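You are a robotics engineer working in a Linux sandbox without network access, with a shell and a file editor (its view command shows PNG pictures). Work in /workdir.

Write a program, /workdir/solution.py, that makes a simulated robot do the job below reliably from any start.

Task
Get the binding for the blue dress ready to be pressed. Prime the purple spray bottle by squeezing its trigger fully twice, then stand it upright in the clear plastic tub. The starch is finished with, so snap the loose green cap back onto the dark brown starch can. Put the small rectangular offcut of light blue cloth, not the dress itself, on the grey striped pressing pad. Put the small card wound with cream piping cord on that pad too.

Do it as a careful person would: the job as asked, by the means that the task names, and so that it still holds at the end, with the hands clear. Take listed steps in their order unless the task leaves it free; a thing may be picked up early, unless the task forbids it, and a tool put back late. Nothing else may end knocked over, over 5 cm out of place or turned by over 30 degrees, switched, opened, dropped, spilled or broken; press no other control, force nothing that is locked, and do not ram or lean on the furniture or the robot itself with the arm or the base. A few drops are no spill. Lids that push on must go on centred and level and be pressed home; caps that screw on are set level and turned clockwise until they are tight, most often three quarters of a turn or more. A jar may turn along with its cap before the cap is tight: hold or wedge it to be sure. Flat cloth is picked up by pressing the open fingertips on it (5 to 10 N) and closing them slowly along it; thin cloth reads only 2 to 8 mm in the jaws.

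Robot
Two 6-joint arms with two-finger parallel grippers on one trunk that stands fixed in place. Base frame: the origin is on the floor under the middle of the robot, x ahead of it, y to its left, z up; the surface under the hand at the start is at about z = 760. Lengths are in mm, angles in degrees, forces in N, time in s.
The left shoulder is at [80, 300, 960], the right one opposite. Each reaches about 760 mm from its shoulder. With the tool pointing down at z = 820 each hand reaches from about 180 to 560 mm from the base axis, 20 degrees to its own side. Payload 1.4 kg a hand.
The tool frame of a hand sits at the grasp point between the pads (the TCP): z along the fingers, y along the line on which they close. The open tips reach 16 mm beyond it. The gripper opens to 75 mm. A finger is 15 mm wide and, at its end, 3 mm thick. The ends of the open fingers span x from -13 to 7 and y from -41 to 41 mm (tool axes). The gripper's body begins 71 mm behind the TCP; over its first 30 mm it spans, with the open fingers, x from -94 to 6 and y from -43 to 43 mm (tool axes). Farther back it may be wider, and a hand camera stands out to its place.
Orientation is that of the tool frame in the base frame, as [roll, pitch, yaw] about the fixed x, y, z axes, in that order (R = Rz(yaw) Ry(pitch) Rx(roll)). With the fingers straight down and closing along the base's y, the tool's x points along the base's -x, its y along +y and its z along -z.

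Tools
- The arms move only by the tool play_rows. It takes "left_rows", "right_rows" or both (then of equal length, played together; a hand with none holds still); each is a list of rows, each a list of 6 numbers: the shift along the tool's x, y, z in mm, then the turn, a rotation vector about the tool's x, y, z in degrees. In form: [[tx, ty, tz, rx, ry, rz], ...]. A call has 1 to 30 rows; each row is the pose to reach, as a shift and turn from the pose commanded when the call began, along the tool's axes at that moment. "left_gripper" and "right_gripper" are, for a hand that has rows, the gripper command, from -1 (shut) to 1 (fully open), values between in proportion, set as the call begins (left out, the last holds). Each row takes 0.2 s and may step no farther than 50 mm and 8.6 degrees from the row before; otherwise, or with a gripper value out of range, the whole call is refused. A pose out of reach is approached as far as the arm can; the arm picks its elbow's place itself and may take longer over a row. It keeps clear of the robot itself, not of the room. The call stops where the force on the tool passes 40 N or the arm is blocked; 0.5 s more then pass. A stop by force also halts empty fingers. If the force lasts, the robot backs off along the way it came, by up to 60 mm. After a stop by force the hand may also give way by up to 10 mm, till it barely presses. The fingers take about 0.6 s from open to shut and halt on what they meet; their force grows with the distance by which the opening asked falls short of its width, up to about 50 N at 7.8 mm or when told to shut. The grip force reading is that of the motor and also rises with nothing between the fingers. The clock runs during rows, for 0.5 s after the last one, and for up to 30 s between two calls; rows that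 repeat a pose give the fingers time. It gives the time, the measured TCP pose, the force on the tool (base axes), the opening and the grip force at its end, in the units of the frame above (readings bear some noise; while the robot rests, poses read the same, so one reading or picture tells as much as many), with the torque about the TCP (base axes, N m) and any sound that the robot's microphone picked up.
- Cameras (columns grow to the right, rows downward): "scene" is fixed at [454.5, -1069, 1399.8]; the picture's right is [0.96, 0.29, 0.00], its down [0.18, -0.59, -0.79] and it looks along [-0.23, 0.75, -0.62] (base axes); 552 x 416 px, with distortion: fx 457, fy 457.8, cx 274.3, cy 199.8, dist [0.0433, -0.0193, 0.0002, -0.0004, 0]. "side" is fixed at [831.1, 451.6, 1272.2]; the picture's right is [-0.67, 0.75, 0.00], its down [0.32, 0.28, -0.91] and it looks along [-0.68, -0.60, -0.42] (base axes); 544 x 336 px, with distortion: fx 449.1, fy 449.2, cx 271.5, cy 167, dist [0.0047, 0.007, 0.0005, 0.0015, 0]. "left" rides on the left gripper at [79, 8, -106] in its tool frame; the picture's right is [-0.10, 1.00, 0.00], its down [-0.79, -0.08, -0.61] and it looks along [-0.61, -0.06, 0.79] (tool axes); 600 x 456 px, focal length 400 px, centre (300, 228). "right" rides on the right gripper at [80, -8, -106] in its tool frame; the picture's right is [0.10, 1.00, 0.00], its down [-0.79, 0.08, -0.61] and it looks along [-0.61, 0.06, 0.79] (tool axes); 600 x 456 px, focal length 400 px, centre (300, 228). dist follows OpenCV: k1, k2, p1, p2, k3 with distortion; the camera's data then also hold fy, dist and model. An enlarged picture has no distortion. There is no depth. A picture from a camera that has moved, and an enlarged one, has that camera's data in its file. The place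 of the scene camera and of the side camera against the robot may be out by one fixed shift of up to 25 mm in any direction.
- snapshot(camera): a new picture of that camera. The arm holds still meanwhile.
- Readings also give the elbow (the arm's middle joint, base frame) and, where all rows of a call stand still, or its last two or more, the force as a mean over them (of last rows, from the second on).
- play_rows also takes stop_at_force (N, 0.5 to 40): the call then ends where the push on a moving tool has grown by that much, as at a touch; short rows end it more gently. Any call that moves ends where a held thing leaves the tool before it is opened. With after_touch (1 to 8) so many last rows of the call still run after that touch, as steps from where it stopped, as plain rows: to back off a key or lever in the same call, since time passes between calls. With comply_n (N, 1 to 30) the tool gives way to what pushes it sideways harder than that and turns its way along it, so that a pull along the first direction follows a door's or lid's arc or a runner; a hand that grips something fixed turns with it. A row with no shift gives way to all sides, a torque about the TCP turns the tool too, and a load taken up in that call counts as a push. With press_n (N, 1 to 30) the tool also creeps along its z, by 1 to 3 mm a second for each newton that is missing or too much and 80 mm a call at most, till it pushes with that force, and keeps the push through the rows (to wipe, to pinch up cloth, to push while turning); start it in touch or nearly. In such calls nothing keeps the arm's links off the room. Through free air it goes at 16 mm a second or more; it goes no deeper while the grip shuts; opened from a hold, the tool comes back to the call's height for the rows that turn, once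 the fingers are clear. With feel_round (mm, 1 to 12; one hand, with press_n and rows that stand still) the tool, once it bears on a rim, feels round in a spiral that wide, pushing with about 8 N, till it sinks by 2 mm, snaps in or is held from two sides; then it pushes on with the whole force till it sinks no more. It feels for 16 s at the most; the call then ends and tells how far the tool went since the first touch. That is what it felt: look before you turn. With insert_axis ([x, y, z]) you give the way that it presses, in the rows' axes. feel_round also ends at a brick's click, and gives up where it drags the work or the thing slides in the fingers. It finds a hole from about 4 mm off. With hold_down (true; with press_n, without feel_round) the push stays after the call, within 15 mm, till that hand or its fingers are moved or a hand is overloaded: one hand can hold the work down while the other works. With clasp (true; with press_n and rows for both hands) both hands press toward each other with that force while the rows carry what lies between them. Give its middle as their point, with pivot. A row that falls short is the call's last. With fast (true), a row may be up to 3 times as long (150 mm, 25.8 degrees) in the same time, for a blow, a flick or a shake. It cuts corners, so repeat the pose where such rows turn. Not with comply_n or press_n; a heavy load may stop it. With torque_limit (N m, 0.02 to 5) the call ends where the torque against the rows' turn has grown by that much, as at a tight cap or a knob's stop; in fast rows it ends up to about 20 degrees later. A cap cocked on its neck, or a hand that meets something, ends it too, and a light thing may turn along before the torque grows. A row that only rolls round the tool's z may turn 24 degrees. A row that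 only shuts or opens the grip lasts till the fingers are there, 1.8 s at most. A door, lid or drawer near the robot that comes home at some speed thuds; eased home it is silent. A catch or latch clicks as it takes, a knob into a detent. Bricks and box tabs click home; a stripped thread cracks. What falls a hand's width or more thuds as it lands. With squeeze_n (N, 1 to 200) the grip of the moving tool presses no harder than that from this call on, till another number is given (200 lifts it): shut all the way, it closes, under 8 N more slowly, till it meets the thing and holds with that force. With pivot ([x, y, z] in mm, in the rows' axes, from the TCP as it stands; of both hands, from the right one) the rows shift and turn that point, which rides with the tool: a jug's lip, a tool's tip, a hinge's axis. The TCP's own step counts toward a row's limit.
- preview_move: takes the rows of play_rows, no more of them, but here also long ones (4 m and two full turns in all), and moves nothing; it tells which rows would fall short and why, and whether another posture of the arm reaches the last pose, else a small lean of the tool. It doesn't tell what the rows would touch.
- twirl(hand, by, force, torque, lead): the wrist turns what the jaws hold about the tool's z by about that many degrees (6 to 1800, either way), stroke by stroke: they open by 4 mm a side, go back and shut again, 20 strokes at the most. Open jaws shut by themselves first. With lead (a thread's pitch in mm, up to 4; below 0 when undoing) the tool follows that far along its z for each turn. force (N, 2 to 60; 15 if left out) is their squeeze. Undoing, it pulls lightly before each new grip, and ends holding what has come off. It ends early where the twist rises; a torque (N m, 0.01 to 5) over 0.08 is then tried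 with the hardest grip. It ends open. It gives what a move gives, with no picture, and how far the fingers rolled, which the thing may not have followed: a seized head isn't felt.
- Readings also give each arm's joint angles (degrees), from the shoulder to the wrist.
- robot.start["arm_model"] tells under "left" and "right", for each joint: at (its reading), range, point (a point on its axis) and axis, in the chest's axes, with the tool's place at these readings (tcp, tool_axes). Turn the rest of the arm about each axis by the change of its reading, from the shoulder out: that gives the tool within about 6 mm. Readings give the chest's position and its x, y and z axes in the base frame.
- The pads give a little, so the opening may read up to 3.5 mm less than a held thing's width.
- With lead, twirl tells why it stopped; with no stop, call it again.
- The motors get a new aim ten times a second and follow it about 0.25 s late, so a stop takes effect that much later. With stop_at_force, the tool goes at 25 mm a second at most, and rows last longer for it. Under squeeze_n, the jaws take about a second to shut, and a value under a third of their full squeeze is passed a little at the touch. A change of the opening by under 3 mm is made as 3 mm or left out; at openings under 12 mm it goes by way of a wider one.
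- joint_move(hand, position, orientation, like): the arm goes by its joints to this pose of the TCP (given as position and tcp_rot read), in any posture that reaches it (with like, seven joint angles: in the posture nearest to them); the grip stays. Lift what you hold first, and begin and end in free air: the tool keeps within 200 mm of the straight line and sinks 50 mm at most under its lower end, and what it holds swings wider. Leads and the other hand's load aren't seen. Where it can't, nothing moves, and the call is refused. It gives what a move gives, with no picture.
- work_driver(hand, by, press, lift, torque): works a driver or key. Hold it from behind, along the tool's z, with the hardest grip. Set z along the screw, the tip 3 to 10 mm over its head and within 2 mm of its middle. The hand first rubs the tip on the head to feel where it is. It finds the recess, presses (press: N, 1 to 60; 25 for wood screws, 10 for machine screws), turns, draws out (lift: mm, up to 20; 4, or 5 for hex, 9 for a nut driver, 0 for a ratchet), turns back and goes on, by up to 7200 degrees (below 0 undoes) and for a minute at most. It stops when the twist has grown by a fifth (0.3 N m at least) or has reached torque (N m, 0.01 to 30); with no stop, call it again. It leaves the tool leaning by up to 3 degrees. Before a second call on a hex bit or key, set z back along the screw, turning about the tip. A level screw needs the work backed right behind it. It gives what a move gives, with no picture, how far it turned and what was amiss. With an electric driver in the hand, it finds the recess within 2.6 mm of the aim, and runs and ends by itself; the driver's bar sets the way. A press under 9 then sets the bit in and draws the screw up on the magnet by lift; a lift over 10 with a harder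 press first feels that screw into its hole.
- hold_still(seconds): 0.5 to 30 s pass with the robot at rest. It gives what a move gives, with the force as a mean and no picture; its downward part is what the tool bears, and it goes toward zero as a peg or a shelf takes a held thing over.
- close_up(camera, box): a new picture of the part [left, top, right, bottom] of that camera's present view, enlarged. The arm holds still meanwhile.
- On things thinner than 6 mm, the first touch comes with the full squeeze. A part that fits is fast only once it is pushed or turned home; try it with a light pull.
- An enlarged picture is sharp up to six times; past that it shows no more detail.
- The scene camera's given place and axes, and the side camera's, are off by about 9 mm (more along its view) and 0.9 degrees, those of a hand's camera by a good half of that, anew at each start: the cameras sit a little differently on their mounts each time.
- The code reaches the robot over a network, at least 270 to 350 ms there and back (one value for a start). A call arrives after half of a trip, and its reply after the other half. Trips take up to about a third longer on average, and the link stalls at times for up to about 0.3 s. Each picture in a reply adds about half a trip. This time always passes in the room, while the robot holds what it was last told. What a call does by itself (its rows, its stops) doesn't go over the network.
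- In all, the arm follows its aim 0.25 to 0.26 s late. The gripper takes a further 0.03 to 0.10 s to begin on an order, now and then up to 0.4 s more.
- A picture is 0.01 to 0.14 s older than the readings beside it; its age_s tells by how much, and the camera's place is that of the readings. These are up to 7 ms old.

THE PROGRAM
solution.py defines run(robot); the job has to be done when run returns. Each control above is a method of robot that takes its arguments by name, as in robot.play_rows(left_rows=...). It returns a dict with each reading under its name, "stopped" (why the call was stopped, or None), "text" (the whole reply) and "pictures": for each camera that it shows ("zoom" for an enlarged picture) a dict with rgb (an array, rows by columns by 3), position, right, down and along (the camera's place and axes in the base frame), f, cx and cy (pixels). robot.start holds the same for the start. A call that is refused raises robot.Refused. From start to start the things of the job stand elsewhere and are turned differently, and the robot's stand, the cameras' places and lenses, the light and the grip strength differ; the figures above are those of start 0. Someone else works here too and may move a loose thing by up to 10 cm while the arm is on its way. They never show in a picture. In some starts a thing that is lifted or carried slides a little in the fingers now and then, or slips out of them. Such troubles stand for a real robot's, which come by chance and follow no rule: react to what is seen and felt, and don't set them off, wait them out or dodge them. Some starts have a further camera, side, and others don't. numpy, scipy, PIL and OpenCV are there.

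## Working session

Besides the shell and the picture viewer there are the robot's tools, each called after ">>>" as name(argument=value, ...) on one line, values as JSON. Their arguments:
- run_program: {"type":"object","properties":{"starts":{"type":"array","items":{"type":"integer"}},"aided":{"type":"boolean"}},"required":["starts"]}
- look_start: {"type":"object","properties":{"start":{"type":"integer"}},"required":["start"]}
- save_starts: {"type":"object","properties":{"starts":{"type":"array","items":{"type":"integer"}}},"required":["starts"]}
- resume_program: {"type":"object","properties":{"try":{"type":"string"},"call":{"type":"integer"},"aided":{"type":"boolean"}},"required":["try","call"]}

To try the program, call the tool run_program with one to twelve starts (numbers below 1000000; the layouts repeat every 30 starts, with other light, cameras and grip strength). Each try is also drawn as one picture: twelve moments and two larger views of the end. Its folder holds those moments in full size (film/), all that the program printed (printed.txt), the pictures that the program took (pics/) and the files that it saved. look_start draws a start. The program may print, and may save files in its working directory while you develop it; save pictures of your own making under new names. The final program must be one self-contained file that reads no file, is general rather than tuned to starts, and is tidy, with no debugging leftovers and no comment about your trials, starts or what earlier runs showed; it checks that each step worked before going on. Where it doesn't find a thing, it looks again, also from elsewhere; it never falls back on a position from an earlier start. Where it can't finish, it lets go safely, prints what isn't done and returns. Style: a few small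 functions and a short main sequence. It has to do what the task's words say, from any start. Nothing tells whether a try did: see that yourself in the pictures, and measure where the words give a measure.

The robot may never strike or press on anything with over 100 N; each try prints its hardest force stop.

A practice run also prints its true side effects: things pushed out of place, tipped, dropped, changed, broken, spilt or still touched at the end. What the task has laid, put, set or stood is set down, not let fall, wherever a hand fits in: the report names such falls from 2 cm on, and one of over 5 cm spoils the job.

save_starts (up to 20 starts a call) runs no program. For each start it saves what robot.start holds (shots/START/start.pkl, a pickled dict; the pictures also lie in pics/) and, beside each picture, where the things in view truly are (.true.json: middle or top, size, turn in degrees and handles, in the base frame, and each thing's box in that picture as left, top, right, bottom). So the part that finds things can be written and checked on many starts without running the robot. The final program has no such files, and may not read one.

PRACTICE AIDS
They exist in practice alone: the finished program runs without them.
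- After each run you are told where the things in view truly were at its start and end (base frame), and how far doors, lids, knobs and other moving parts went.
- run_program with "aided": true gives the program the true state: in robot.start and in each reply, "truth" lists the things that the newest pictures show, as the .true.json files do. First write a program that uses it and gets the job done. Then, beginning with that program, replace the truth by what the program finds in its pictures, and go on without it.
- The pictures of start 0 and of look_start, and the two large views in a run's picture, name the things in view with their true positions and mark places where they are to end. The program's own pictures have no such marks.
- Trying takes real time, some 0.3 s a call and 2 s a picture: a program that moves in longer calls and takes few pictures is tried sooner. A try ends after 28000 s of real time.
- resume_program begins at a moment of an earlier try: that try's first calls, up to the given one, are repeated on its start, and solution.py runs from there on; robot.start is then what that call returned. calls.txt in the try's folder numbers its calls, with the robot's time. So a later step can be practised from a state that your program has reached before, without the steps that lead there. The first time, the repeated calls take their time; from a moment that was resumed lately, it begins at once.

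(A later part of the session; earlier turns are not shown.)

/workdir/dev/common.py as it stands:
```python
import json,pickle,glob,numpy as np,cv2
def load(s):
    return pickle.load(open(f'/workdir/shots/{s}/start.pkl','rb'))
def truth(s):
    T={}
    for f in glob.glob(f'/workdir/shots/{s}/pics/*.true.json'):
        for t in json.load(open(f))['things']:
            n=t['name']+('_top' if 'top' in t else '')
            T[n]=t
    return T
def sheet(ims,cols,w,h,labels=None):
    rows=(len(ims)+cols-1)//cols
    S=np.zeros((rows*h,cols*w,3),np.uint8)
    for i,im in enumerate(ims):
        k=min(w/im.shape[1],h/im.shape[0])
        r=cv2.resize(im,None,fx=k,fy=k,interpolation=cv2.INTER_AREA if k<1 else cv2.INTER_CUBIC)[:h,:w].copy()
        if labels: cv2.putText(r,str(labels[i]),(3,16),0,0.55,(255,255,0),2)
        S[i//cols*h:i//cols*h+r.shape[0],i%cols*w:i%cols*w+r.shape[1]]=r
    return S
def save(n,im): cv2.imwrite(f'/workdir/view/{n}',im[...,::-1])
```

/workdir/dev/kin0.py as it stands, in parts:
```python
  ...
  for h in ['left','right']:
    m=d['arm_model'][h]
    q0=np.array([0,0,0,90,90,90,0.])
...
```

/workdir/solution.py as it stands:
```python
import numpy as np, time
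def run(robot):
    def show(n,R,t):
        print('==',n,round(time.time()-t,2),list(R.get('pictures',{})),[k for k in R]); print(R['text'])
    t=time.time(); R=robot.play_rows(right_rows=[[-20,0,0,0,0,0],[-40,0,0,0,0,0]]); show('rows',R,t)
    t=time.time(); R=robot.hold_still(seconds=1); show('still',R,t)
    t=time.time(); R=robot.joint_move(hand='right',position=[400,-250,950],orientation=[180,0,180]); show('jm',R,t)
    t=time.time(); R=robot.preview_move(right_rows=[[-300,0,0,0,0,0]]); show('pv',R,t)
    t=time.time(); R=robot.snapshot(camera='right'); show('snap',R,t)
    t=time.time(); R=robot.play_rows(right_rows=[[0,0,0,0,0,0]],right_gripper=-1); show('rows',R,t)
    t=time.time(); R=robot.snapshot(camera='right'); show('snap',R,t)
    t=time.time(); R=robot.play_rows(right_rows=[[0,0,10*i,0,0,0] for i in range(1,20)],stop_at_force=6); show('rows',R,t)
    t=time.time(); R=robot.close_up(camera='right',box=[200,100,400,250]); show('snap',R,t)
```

View /workdir/view/z.png

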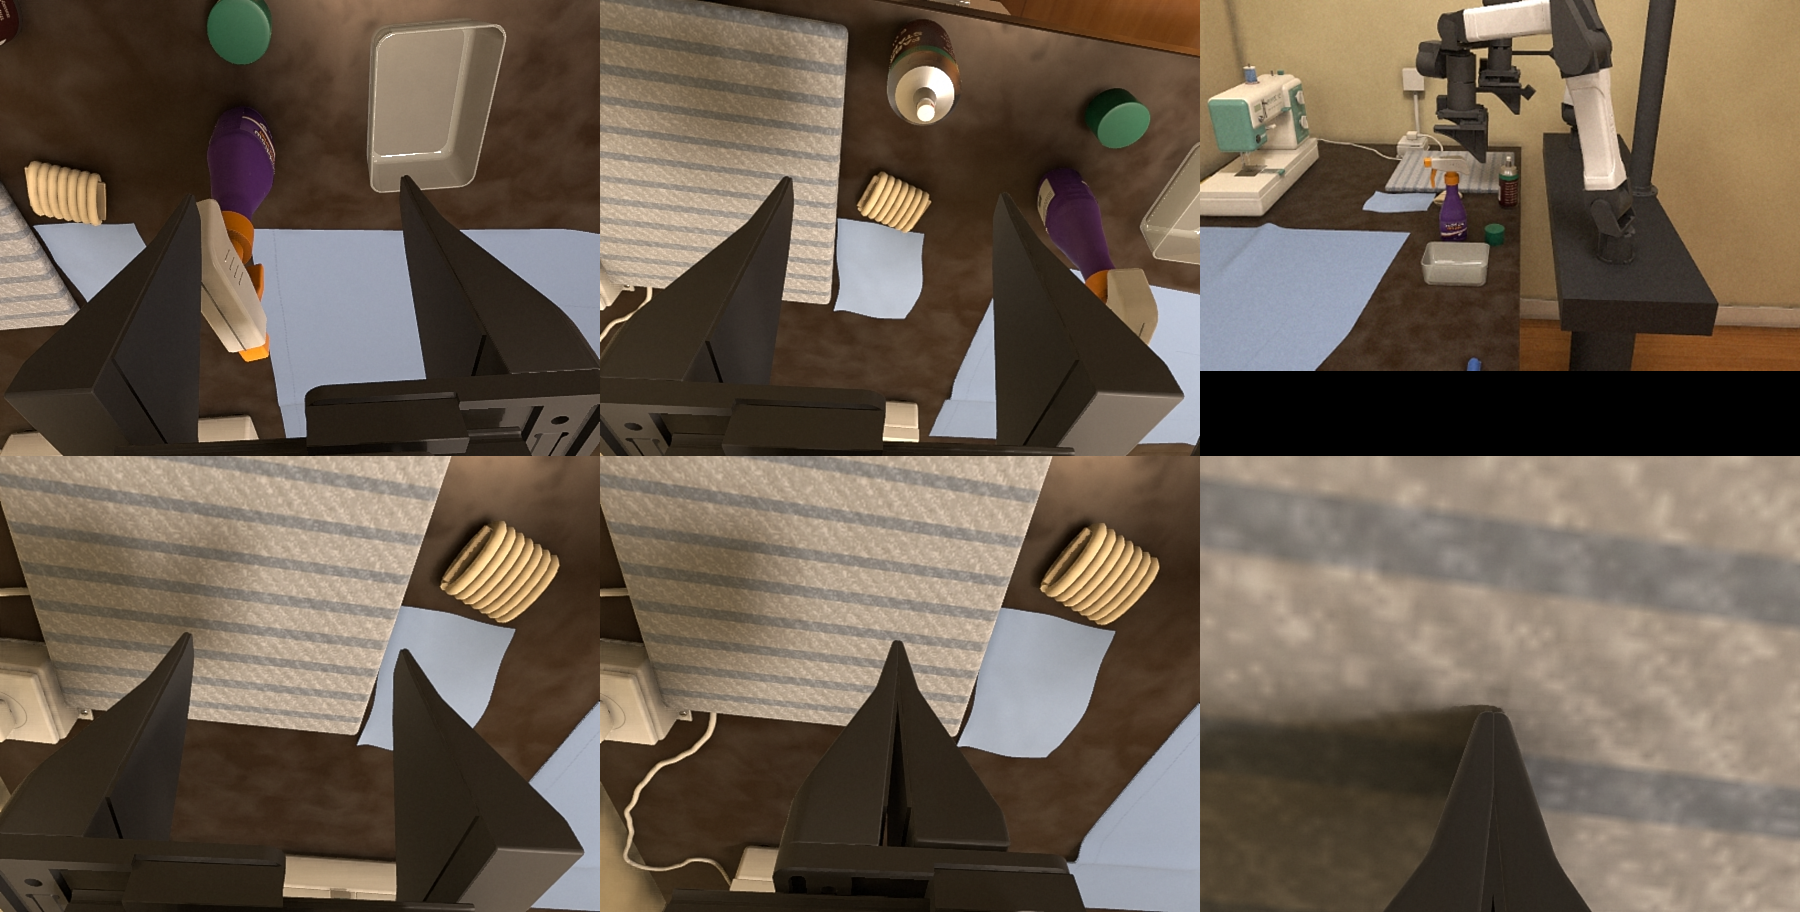

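View /workdir/runs/004_start3/film.png

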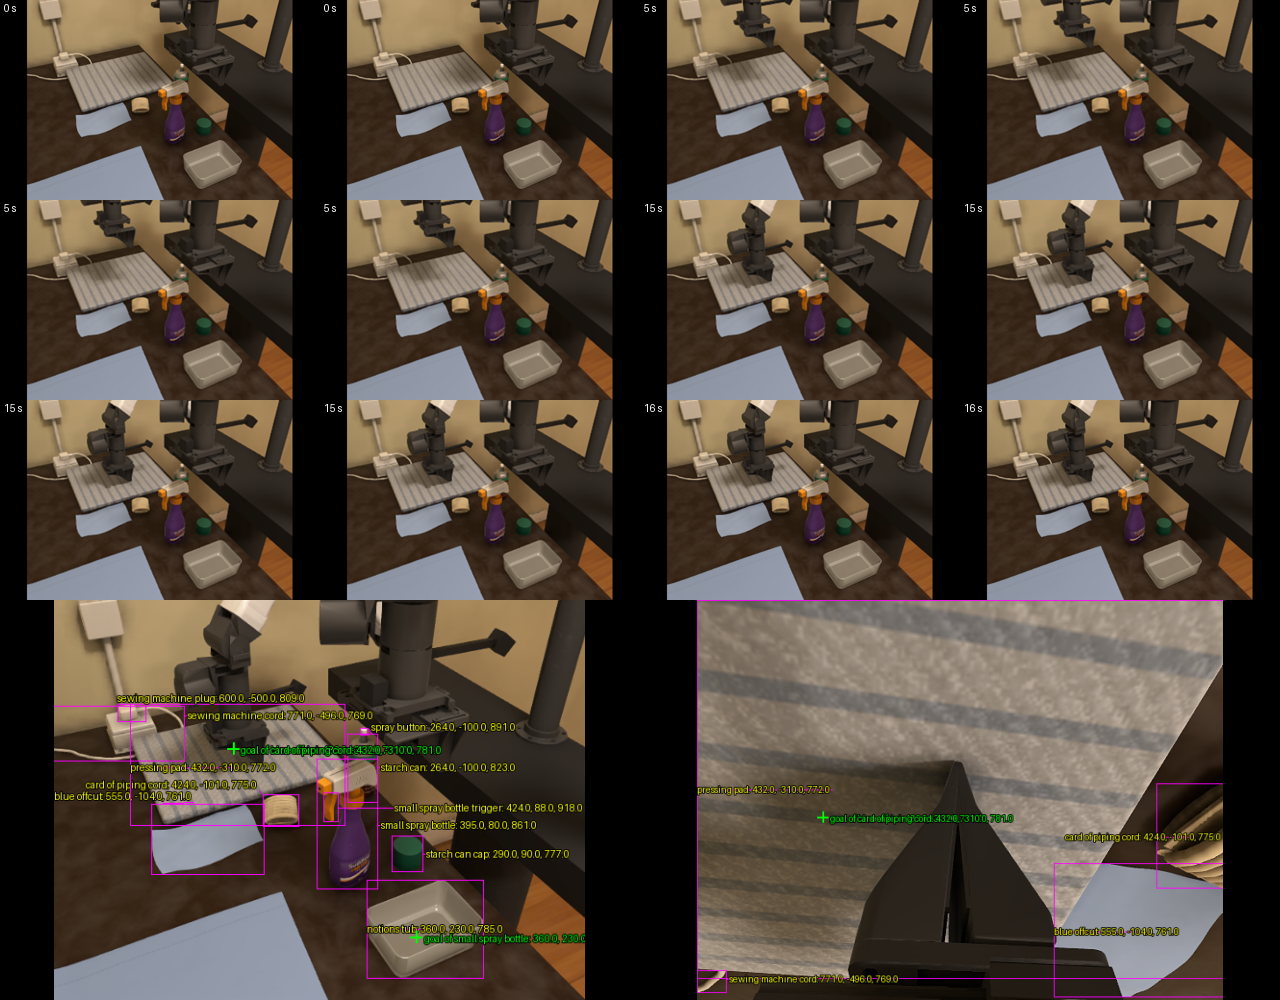

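```bash
cd /workdir/dev; cat >> common.py <<'E'
def proj(p,X):
    d=np.asarray(X,float)-p['position']; z=d@p['along']
    x=d@p['right']/z; y=d@p['down']/z
    if 'dist' in p:
        k1,k2,p1,p2,k3=p['dist'][:5]; r2=x*x+y*y; g=1+k1*r2+k2*r2*r2+k3*r2**3
        x,y=x*g+2*p1*x*y+p2*(r2+2*x*x),y*g+p1*(r2+2*y*y)+2*p2*x*y
    return np.stack([p['cx']+p['f']*x,p['cy']+p.get('fy',p['f'])*y],-1)
def circ(c,r,z): a=np.linspace(0,2*np.pi,40); return np.c_[c[0]+r*np.cos(a),c[1]+r*np.sin(a),z+0*a]
def rect(t,z):
    a=np.radians(t['yaw']); R=np.array([[np.cos(a),-np.sin(a)],[np.sin(a),np.cos(a)]])
    q=np.array([[-1,-1],[1,-1],[1,1],[-1,1]])*np.array(t['size'][:2])/2
    return np.c_[q@R.T+t['centre'][:2],np.full(4,z)]
def overlay(p,T):
    im=p['rgb'].copy()
    for L in [circ(T['starch can cap']['centre'],22.5,794),circ(T['starch can']['centre'],26,760),circ(T['starch can']['centre'],5,896),rect(T['notions tub'],810),rect(T['pressing pad'],781),rect(T['small spray bottle'],962),rect(T['card of piping cord'],775),np.array(T['blue offcut']['corners'])]:
        if ((L-p['position'])@p['along']).min()>10:
            cv2.polylines(im,[np.int32(proj(p,L)*16)],True,(0,255,255),1,cv2.LINE_AA,4)
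    return im
E
python3 -c "
from common import *
ims=[];L=[]
for s in [2,3,6,9,11,13]:
    d=load(s);T=truth(s)
    for c in ['left','right']: ims.append(overlay(d['pictures'][c],T));L.append(f'{s}{c}')
save('z.png',sheet(ims,4,500,380,L))
for s in range(40):
    d=load(s); print(s,[(d['pictures'][c]['rgb'].shape,d['pictures'][c]['f'],d['pictures'][c].get('model'),d['pictures'][c].get('dist')) for c in ['scene']])
" | head -14
```

```text
0 [((416, 552, 3), 457.0, 'radial', array([ 0.0433, -0.0193,  0.0002, -0.0004,  0.    ]))]
1 [((416, 552, 3), 364.4, 'radial', array([ 0.0433, -0.0193,  0.0002, -0.0004,  0.    ]))]
2 [((416, 552, 3), 411.1, 'radial', array([ 0.0433, -0.0193,  0.0002, -0.0004,  0.    ]))]
3 [((416, 552, 3), 568.7, 'radial', array([ 0.0433, -0.0193,  0.0002, -0.0004,  0.    ]))]
4 [((416, 552, 3), 558.3, 'radial', array([ 0.0433, -0.0193,  0.0002, -0.0004,  0.    ]))]
5 [((416, 552, 3), 568.7, 'radial', array([ 0.0433, -0.0193,  0.0002, -0.0004,  0.    ]))]
6 [((416, 552, 3), 542.1, 'radial', array([ 0.0433, -0.0193,  0.0002, -0.0004,  0.    ]))]
7 [((416, 552, 3), 366.8, 'radial', array([ 0.0433, -0.0193,  0.0002, -0.0004,  0.    ]))]
8 [((416, 552, 3), 568.2, 'radial', array([ 0.0433, -0.0193,  0.0002, -0.0004,  0.    ]))]
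9 [((416, 552, 3), 404.1, 'radial', array([ 0.0433, -0.0193,  0.0002, -0.0004,  0.    ]))]
10 [((416, 552, 3), 366.8, 'radial', array([ 0.0433, -0.0193,  0.0002, -0.0004,  0.    ]))]
11 [((416, 552, 3), 489.7, 'radial', array([ 0.0433, -0.0193,  0.0002, -0.0004,  0.    ]))]
12 [((416, 552, 3), 452.1, 'radial', array([ 0.0433, -0.0193,  0.0002, -0.0004,  0.    ]))]
13 [((416, 552, 3), 568.7, 'radial', array([ 0.0433, -0.0193,  0.0002, -0.0004,  0.    ]))]
```

View /workdir/view/z.png

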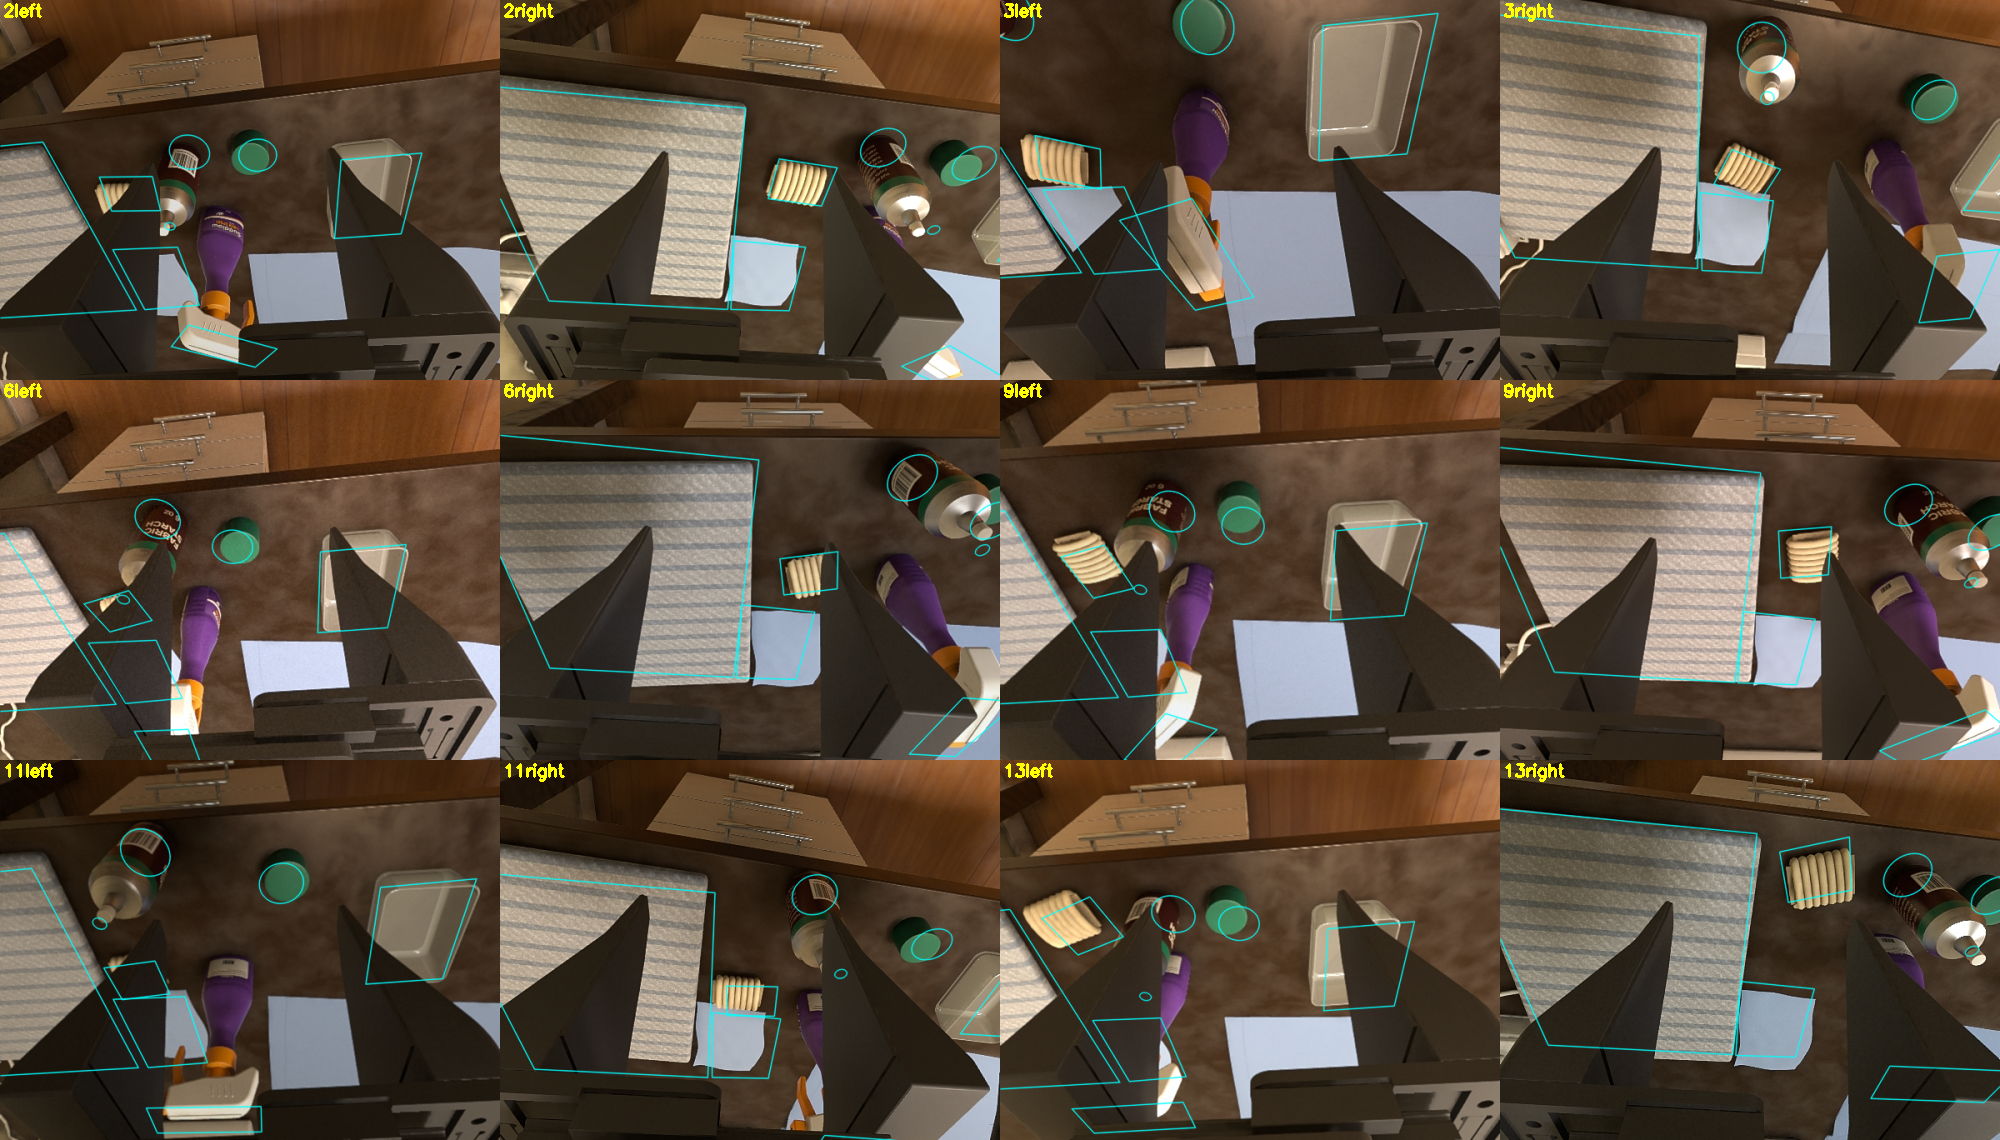

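```bash
cd /workdir; cat > dev/kin.py <<'E'
import numpy as np
from scipy.spatial.transform import Rotation as Rot
def rot(axis, deg):
    c, s = np.cos(np.radians(deg)), np.sin(np.radians(deg))
    i, j = {'x': (1, 2), 'y': (2, 0), 'z': (0, 1)}[axis]
    R = np.eye(3); R[i, i] = R[j, j] = c; R[i, j] = -s; R[j, i] = s
    return R
SIDE={'left':1,'right':-1}
FLIP=np.diag([-1.,1,-1])
def canon(hand,j):
    j=np.array(j,float); m=-SIDE[hand]
    return np.array([m*j[0],j[1],j[3]-90,j[4]-90,m*(j[5]-90),m*j[6]])
def uncanon(hand,q):
    m=-SIDE[hand]
    return [m*q[0],q[1],0,q[2]+90,q[3]+90,m*q[4]+90,m*q[5]]
L=[20,264,245,60,74,44,166.3]
def fk(hand,q,L=L,full=False):
    p=np.array([60.,300*SIDE[hand],960]); P=[p]; R=rot('z',q[0]); A=[R[:,2]]
    p=p+R@[L[0],0,0]; R=R@rot('y',q[1]); P.append(p); A.append(R[:,1])
    p=p+R@[0,0,L[1]]; R=R@rot('y',q[2]); P.append(p); A.append(R[:,1])
    p=p+R@[L[2],0,L[3]]; R=R@rot('y',q[3]); P.append(p); A.append(R[:,1])
    p=p+R@[0,0,-L[4]]; R=R@rot('x',-q[4]); P.append(p); A.append(-R[:,0])
    R=R@rot('z',-q[5]); P.append(p); A.append(-R[:,2])
    p=p+R@[-L[5],0,-L[6]]
    return (p,R@FLIP,np.array(P),np.array(A)) if full else (p,R@FLIP)
LO=np.array([-148,-88,-88,-178,-88,-118.]); HI=np.array([148,118,85,-2,88,118.])
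def ik(hand,p,R,margin=3):
    R6=R@FLIP
    w=p-R6@[-L[5],0,-L[6]]-[60.,300*SIDE[hand],960]
    q0=np.degrees(np.arctan2(w[1],w[0]))
    a,b,c=Rot.from_matrix(rot('z',-q0)@R6).as_euler('YXZ',degrees=True)
    v=np.array([np.hypot(w[0],w[1])-L[0],0,w[2]])+rot('y',a)@[0,0,L[4]]
    d=np.linalg.norm(v); f=np.hypot(L[2],L[3])
    if d>=L[1]+f-1: return None
    q1=np.degrees(np.arctan2(v[0],v[2])-np.arccos((L[1]**2+d*d-f*f)/(2*L[1]*d)))
    e=v-rot('y',q1)@[0,0,L[1]]
    q2=np.degrees(np.arctan2(e[0],e[2])-np.arctan2(L[2],L[3]))-q1
    q=np.array([q0,q1,q2,a-q1-q2,-b,-c])
    return q if (q>LO+margin).all() and (q<HI-margin).all() else None
def tool(yaw,tilt=0,roll=0):
    return rot('z',yaw)@rot('y',-tilt)@rot('x',roll)@FLIP
E
cat dev/kin.py > solution.py; cat >> solution.py <<'E'
import pickle
def run(robot):
    S=robot.start; rng=np.random.default_rng(0); log=[]
    def go(h,p,R):
        q=ik(h,np.array(p,float),R)
        return robot.joint_move(hand=h,position=list(map(float,p)),orientation=Rot.from_matrix(R).as_euler('xyz',degrees=True).tolist(),like=list(map(float,uncanon(h,q))))
    def zoom(cam,X,r):
        p=S['pictures'][cam]; d=np.array(X,float)-p['position']; z=d@p['along']
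        u=[p['cx']+p['f']*(d@p['right'])/z,p['cy']+p['f']*(d@p['down'])/z]; h=r*p['f']/z
        return robot.close_up(camera=cam,box=[int(max(0,u[0]-h)),int(max(0,u[1]-h)),int(u[0]+h),int(u[1]+h)])['pictures']['zoom']
    T={t['name']:t for t in S['truth'] if 'centre' in t}
    b=np.array(T['small spray bottle']['centre']); c=np.array(T['starch can']['centre'])
    go('left',[280,450,1010],tool(20,10))
    for h in ['right','left']:
        n=0
        while n<26:
            p=np.array([rng.uniform(250,560),rng.uniform(-300,100) if h=='right' else rng.uniform(-100,330),rng.uniform(1005,1060)])
            if n>=16:
                p=np.array([rng.uniform(400,560),rng.uniform(-330,-200) if h=='right' else rng.uniform(280,400),rng.uniform(880,940)])
            az=np.degrees(np.arctan2(p[1]-300*SIDE[h],p[0]-60))
            R=tool(az+rng.uniform(-90,90)*(1 if n<16 else .5),rng.uniform(-25,25),rng.uniform(-20,20))
            if ik(h,p,R,5) is None: continue
            cam=p+R@[80,0,-106]; al=R@[-.61,0,.79]; X=cam+al*(760-cam[2])/al[2]
            if al[2]>-.55 or not(300<X[0]<750 and -400<X[1]<300): continue
            if n==16: go(h,[430,-270 if h=='right' else 330,1010],tool(0,10))
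            try: go(h,p,R)
            except robot.Refused as e: print(e); continue
            r=robot.hold_still(seconds=0.5); n+=1
            log.append(dict(hand=h,cmd=(p,R),r=r,pic=robot.snapshot(camera=h)['pictures'][h]))
        go(h,[330,400*SIDE[h],1010],tool(20*SIDE[h],10))
    sc=[zoom('scene',[x,y,760],150) for x in (400,600) for y in (-300,-50,200)]
    G=[]
    for yaw in (0,90,-90):
        go('left',[400,400,900],tool(yaw+15))
        r=robot.hold_still(seconds=0.5)
        G.append(dict(r=r,pics=[zoom('side',[400,400,950],75),zoom('side',[400,400,1030],190)]))
    pickle.dump(dict(log=log,sc=sc,G=G,T=T),open('cal.pkl','wb'))
E
```

```text
(no output)
```

>>> run_program(starts=[3,4,11], aided=true)

```text
start 3: the program crashed; ended at 184 s after 164 calls; force stops 0; side effects: none; picture: runs/005_start3/film.png
truly, at the start (base frame, mm): small spray bottle middle [395.0, 80.0, 861.0], turned -165.0 degrees; small spray bottle trigger middle [424.0, 88.0, 918.0], turned to -0.0 degrees (shut 0.0, open 20.0); notions tub top [360.0, 230.0, 764.0], turned -4.0 degrees; starch can middle [264.0, -100.0, 823.0], turned -30.0 degrees; blue offcut middle [555.0, -104.0, 761.0], its own corners [[468.0, -164.0, 761.0], [635.0, -159.0, 767.0], [641.0, -54.0, 760.0], [474.0, -57.0, 760.0]], 100% lying open; pressing pad top [433.0, -310.0, 781.0], turned 0.0 degrees; card of piping cord middle [424.0, -101.0, 775.0], turned -110.0 degrees; spray button middle [264.0, -100.0, 891.0], slid to -0.0 (shut 0.0, open 2.0); starch can cap middle [290.0, 90.0, 777.0], turned -90.0 degrees; notions tub middle [360.0, 230.0, 785.0], turned 0.0 degrees; pressing pad middle [433.0, -310.0, 772.0], turned 0.0 degrees
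truly, at the end (base frame, mm): small spray bottle middle [395.0, 80.0, 861.0], turned -165.0 degrees; small spray bottle trigger middle [424.0, 88.0, 918.0], turned to -0.0 degrees (shut 0.0, open 20.0); notions tub top [360.0, 230.0, 764.0], turned -4.0 degrees; starch can middle [264.0, -100.0, 823.0], turned -30.0 degrees; blue offcut middle [555.0, -104.0, 761.0], its own corners [[468.0, -164.0, 761.0], [635.0, -159.0, 767.0], [641.0, -54.0, 760.0], [474.0, -57.0, 760.0]], 100% lying open; pressing pad top [433.0, -310.0, 781.0], turned 0.0 degrees; card of piping cord middle [424.0, -101.0, 775.0], turned -110.0 degrees; pressing pad middle [433.0, -310.0, 772.0], turned 0.0 degrees; marker pen middle [300.0, 550.0, 769.0], turned -90.0 degrees; notions tub middle [360.0, 230.0, 785.0], turned 0.0 degrees; spray button middle [264.0, -100.0, 891.0], slid to -0.0 (shut 0.0, open 2.0); sewing machine plug middle [600.0, -500.0, 809.0], turned -90.0 degrees; starch can cap middle [290.0, 90.0, 777.0], turned -90.0 degrees
truly, parts that move: small spray bottle trigger turns from 0 (shut) to 20 (open) degrees: -0 at the start, -0 to -0 on the way, -0 at the end; spray button slides from 0 (shut) to 2 (open) mm: -0 at the start, -0 to -0 on the way, -0 at the end; purple clip jaw turns from 0 (shut) to 32 (open) degrees: -0 at the start, -0 to -0 on the way, -0 at the end; start button slides from 0 (shut) to 2 (open) mm: -0 at the start, -0 to -0 on the way, -0 at the end; reverse lever slides from 0 (shut) to 12 (open) mm: -0 at the start, -0 to -0 on the way, -0 at the end; bobbin cover slides from 0 (shut) to 38 (open) mm: 0 at the start, 0 to 0 on the way, 0 at the end; presser foot lever turns from 0 (shut) to 20 (open) degrees: 15.2 at the start, 15.2 to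 15.2 on the way, 15.2 at the end; stitch pattern dial turns from 0 (shut) to 90 (open) degrees: 0 at the start, 0 to 0 on the way, 0 at the end
Traceback (most recent call last):
  File "solution.py", line 72, in run
    sc=[zoom('scene',[x,y,760],150) for x in (400,600) for y in (-300,-50,200)]
        ~~~~^^^^^^^^^^^^^^^^^^^^^^^
  File "solution.py", line 51, in zoom
    return robot.close_up(camera=cam,box=[int(max(0,u[0]-h)),int(max(0,u[1]-h)),int(u[0]+h),int(u[1]+h)])['pictures']['zoom']
           ~~~~~~~~~~~~~~^^^^^^^^^^^^^^^^^^^^^^^^^^^^^^^^^^^^^^^^^^^^^^^^^^^^^^^^^^^^^^^^^^^^^^^^^^^^^^^^
Refused: 462 is not a number from 0 to 416

start 4: the program crashed; ended at 181 s after 164 calls; force stops 0; side effects: none; picture: runs/005_start4/film.png
truly, at the start (base frame, mm): small spray bottle middle [427.0, 38.0, 861.0], turned -36.0 degrees; small spray bottle trigger middle [402.0, 56.0, 918.0], turned to -0.0 degrees (shut 0.0, open 20.0); notions tub top [360.0, 230.0, 764.0], turned -4.0 degrees; starch can middle [262.0, -78.0, 823.0], turned -158.0 degrees; blue offcut middle [555.0, -104.0, 761.0], its own corners [[468.0, -164.0, 761.0], [635.0, -159.0, 767.0], [641.0, -54.0, 760.0], [474.0, -57.0, 760.0]], 100% lying open; pressing pad top [433.0, -310.0, 781.0], turned 0.0 degrees; card of piping cord middle [428.0, -68.0, 775.0], turned 110.0 degrees; spray button middle [262.0, -78.0, 891.0], slid to -0.0 (shut 0.0, open 2.0); marker pen middle [300.0, 550.0, 769.0], turned -90.0 degrees; pressing pad middle [433.0, -310.0, 772.0], turned 0.0 degrees; starch can cap middle [290.0, 90.0, 777.0], turned -90.0 degrees; notions tub middle [360.0, 230.0, 785.0], turned 0.0 degrees; purple clip jaw middle [300.0, 748.0, 772.0], turned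 to -0.0 degrees (shut 0.0, open 32.0); fabric clip middle [300.0, 747.0, 764.0], turned -90.0 degrees; sewing pin middle [510.0, 715.0, 761.0], turned 78.0 degrees
truly, at the end (base frame, mm): small spray bottle middle [427.0, 38.0, 861.0], turned -36.0 degrees; small spray bottle trigger middle [402.0, 56.0, 918.0], turned to -0.0 degrees (shut 0.0, open 20.0); notions tub top [360.0, 230.0, 764.0], turned -4.0 degrees; starch can middle [262.0, -78.0, 823.0], turned -158.0 degrees; blue offcut middle [555.0, -104.0, 761.0], its own corners [[468.0, -164.0, 761.0], [635.0, -159.0, 767.0], [641.0, -54.0, 760.0], [474.0, -57.0, 760.0]], 100% lying open; pressing pad top [433.0, -310.0, 781.0], turned 0.0 degrees; card of piping cord middle [428.0, -68.0, 775.0], turned 110.0 degrees; pressing pad middle [433.0, -310.0, 772.0], turned 0.0 degrees; marker pen middle [300.0, 550.0, 769.0], turned -90.0 degrees; notions tub middle [360.0, 230.0, 785.0], turned 0.0 degrees; sewing machine plug middle [600.0, -500.0, 809.0], turned -90.0 degrees; spray button middle [262.0, -78.0, 891.0], slid to -0.0 (shut 0.0, open 2.0); starch can cap middle [290.0, 90.0, 777.0], turned -90.0 degrees; purple clip jaw middle [300.0, 748.0, 772.0], turned to -0.0 degrees (shut 0.0, open 32.0); fabric clip middle [300.0, 747.0, 764.0], turned -90.0 degrees
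truly, parts that move: small spray bottle trigger turns from 0 (shut) to 20 (open) degrees: -0 at the start, -0 to -0 on the way, -0 at the end; spray button slides from 0 (shut) to 2 (open) mm: -0 at the start, -0 to -0 on the way, -0 at the end; purple clip jaw turns from 0 (shut) to 32 (open) degrees: -0 at the start, -0 to -0 on the way, -0 at the end; reverse lever slides from 0 (shut) to 12 (open) mm: -0 at the start, -0 to -0 on the way, -0 at the end; bobbin cover slides from 0 (shut) to 38 (open) mm: 0 at the start, 0 to 0 on the way, 0 at the end
Traceback (most recent call last):
  File "solution.py", line 72, in run
    sc=[zoom('scene',[x,y,760],150) for x in (400,600) for y in (-300,-50,200)]
        ~~~~^^^^^^^^^^^^^^^^^^^^^^^
  File "solution.py", line 51, in zoom
    return robot.close_up(camera=cam,box=[int(max(0,u[0]-h)),int(max(0,u[1]-h)),int(u[0]+h),int(u[1]+h)])['pictures']['zoom']
           ~~~~~~~~~~~~~~^^^^^^^^^^^^^^^^^^^^^^^^^^^^^^^^^^^^^^^^^^^^^^^^^^^^^^^^^^^^^^^^^^^^^^^^^^^^^^^^
Refused: 425 is not a number from 0 to 416

start 11: the program crashed; ended at 185 s after 167 calls; force stops 0; side effects: none; picture: runs/005_start11/film.png
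truly, at the start (base frame, mm): small spray bottle middle [530.0, 55.0, 861.0], turned 86.0 degrees; small spray bottle trigger middle [528.0, 25.0, 918.0], turned to -0.0 degrees (shut 0.0, open 20.0); notions tub top [460.0, 280.0, 764.0], turned -4.0 degrees; starch can middle [357.0, -1.0, 823.0], turned 131.0 degrees; blue offcut middle [655.0, -54.0, 761.0], its own corners [[568.0, -113.0, 761.0], [735.0, -108.0, 767.0], [741.0, -4.0, 760.0], [574.0, -7.0, 760.0]], 100% lying open; pressing pad top [533.0, -260.0, 781.0], turned 0.0 degrees; card of piping cord middle [524.0, -58.0, 775.0], turned -86.0 degrees; spray button middle [357.0, -1.0, 891.0], slid to -0.0 (shut 0.0, open 2.0); starch can cap middle [390.0, 140.0, 777.0], turned -90.0 degrees; notions tub middle [460.0, 280.0, 785.0], turned 0.0 degrees; pressing pad middle [533.0, -260.0, 772.0], turned 0.0 degrees
truly, at the end (base frame, mm): small spray bottle middle [530.0, 55.0, 861.0], turned 86.0 degrees; small spray bottle trigger middle [528.0, 25.0, 918.0], turned to -0.0 degrees (shut 0.0, open 20.0); notions tub top [460.0, 280.0, 764.0], turned -4.0 degrees; starch can middle [357.0, -1.0, 823.0], turned 131.0 degrees; blue offcut middle [655.0, -54.0, 761.0], its own corners [[568.0, -113.0, 761.0], [735.0, -108.0, 767.0], [741.0, -4.0, 760.0], [574.0, -7.0, 760.0]], 100% lying open; pressing pad top [533.0, -260.0, 781.0], turned 0.0 degrees; card of piping cord middle [524.0, -58.0, 775.0], turned -86.0 degrees; notions tub middle [460.0, 280.0, 785.0], turned 0.0 degrees; marker pen middle [400.0, 600.0, 769.0], turned -90.0 degrees; pressing pad middle [533.0, -260.0, 772.0], turned 0.0 degrees; starch can cap middle [390.0, 140.0, 777.0], turned -90.0 degrees; spray button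 middle [357.0, -1.0, 891.0], slid to -0.0 (shut 0.0, open 2.0); sewing machine plug middle [700.0, -450.0, 809.0], turned -90.0 degrees
truly, parts that move: small spray bottle trigger turns from 0 (shut) to 20 (open) degrees: -0 at the start, -0 to -0 on the way, -0 at the end; spray button slides from 0 (shut) to 2 (open) mm: -0 at the start, -0 to -0 on the way, -0 at the end; purple clip jaw turns from 0 (shut) to 32 (open) degrees: -0 at the start, -0 to -0 on the way, -0 at the end
Traceback (most recent call last):
  File "solution.py", line 72, in run
    sc=[zoom('scene',[x,y,760],150) for x in (400,600) for y in (-300,-50,200)]
        ~~~~^^^^^^^^^^^^^^^^^^^^^^^
  File "solution.py", line 51, in zoom
    return robot.close_up(camera=cam,box=[int(max(0,u[0]-h)),int(max(0,u[1]-h)),int(u[0]+h),int(u[1]+h)])['pictures']['zoom']
           ~~~~~~~~~~~~~~^^^^^^^^^^^^^^^^^^^^^^^^^^^^^^^^^^^^^^^^^^^^^^^^^^^^^^^^^^^^^^^^^^^^^^^^^^^^^^^^
Refused: 442 is not a number from 0 to 416
```

```bash
ls /workdir/runs; df -h /workdir
```

```text
003_start0
004_start3
005_start11
005_start3
005_start4
Filesystem      Size  Used Avail Use% Mounted on
/dev/vda        252G  1.7G   80G   2% /
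```

```bash
cd /workdir/dev; cat >> common.py <<'E'
def runpics(run):
    out=[]
    for f in sorted(glob.glob(f'/workdir/runs/{run}/pics/*.png')):
        p={k:(np.array(v) if isinstance(v,list) else v) for k,v in json.load(open(f[:-4]+'.json')).items()}
        p['rgb']=cv2.imread(f)[...,::-1].copy(); p['name']=f.split('/')[-1][:-4]; p['cam']=p['name'].split('_')[1]
        out.append(p)
    return out
E
cat > t1.py <<'E'
from common import *
from kin import *
for s in range(3):
  d=load(s)
  for h in ['left','right']:
    R=Rot.from_euler('xyz',d[h+'_tcp_rot'],degrees=True).as_matrix(); p=d['pictures'][h]
    print(h,R.T@(p['position']-d[h+'_position']),np.round(R.T@np.c_[p['right'],p['down'],p['along']],4).T.tolist(), fk(h,canon(h,d['arm_model'][h]['at']))[0]-d[h+'_position'])
P=[p for p in runpics('005_start3') if p['cam'] in('left','right')]
def top(p):
    xs,ys=np.meshgrid(np.arange(900,150,-1.),np.arange(450,-550,-1.),indexing='ij')
    X=np.stack([xs,ys,760+0*xs],-1); u=proj(p,X).astype(np.float32)
    u[((X-p['position'])@p['along'])<0]=-1
    return cv2.remap(p['rgb'],u[...,0],u[...,1],cv2.INTER_LINEAR)
ims=[]
for p in P[2:52:7][:6]:
    t=top(p); g=np.log(cv2.GaussianBlur(t.mean(2),(0,0),1.2)+8); g=g-cv2.GaussianBlur(g,(0,0),10); g=g/np.sqrt(cv2.GaussianBlur(g*g,(0,0),10)+.03**2)
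    ims+=[t,np.repeat(np.uint8(np.clip(128+50*g,0,255))[...,None],3,2)]
save('z.png',sheet(ims,4,500,375))
E
python3 t1.py
```

```text
left [  78.54974834    7.40985056 -106.56266303] [[-0.0969, 0.9953, 0.0001], [-0.7873, -0.0766, -0.6118], [-0.6089, -0.0594, 0.791]] [ 0.0756427  -0.10827967  0.15862003]
right [  79.1070571    -7.9927705  -106.36817728] [[0.0978, 0.9952, 0.0002], [-0.7867, 0.0774, -0.6124], [-0.6095, 0.0597, 0.7905]] [-0.09541535 -0.0418735   0.04004723]
left [  80.78558018    7.64351845 -106.30064281] [[-0.0972, 0.9953, 0.0005], [-0.7867, -0.0766, -0.6125], [-0.6096, -0.0599, 0.7905]] [-0.17215257  0.05086615  0.06578506]
right [  80.25806869   -7.64434625 -106.20850428] [[0.0968, 0.9953, -0.0001], [-0.7872, 0.0766, -0.612], [-0.6092, 0.0593, 0.7908]] [ 0.04160162 -0.01439996 -0.0356293 ]
left [  80.39131481    8.55809155 -106.20558165] [[-0.0984, 0.9952, -0.0003], [-0.7863, -0.0778, -0.6129], [-0.6099, -0.0601, 0.7902]] [-0.11625763  0.10411919 -0.14449768]
right [  77.07509572   -6.55402838 -102.44825197] [[0.0959, 0.9954, 0.0011], [-0.7859, 0.0763, -0.6137], [-0.611, 0.058, 0.7896]] [ 0.04727127  0.1679937  -0.00149402]
```

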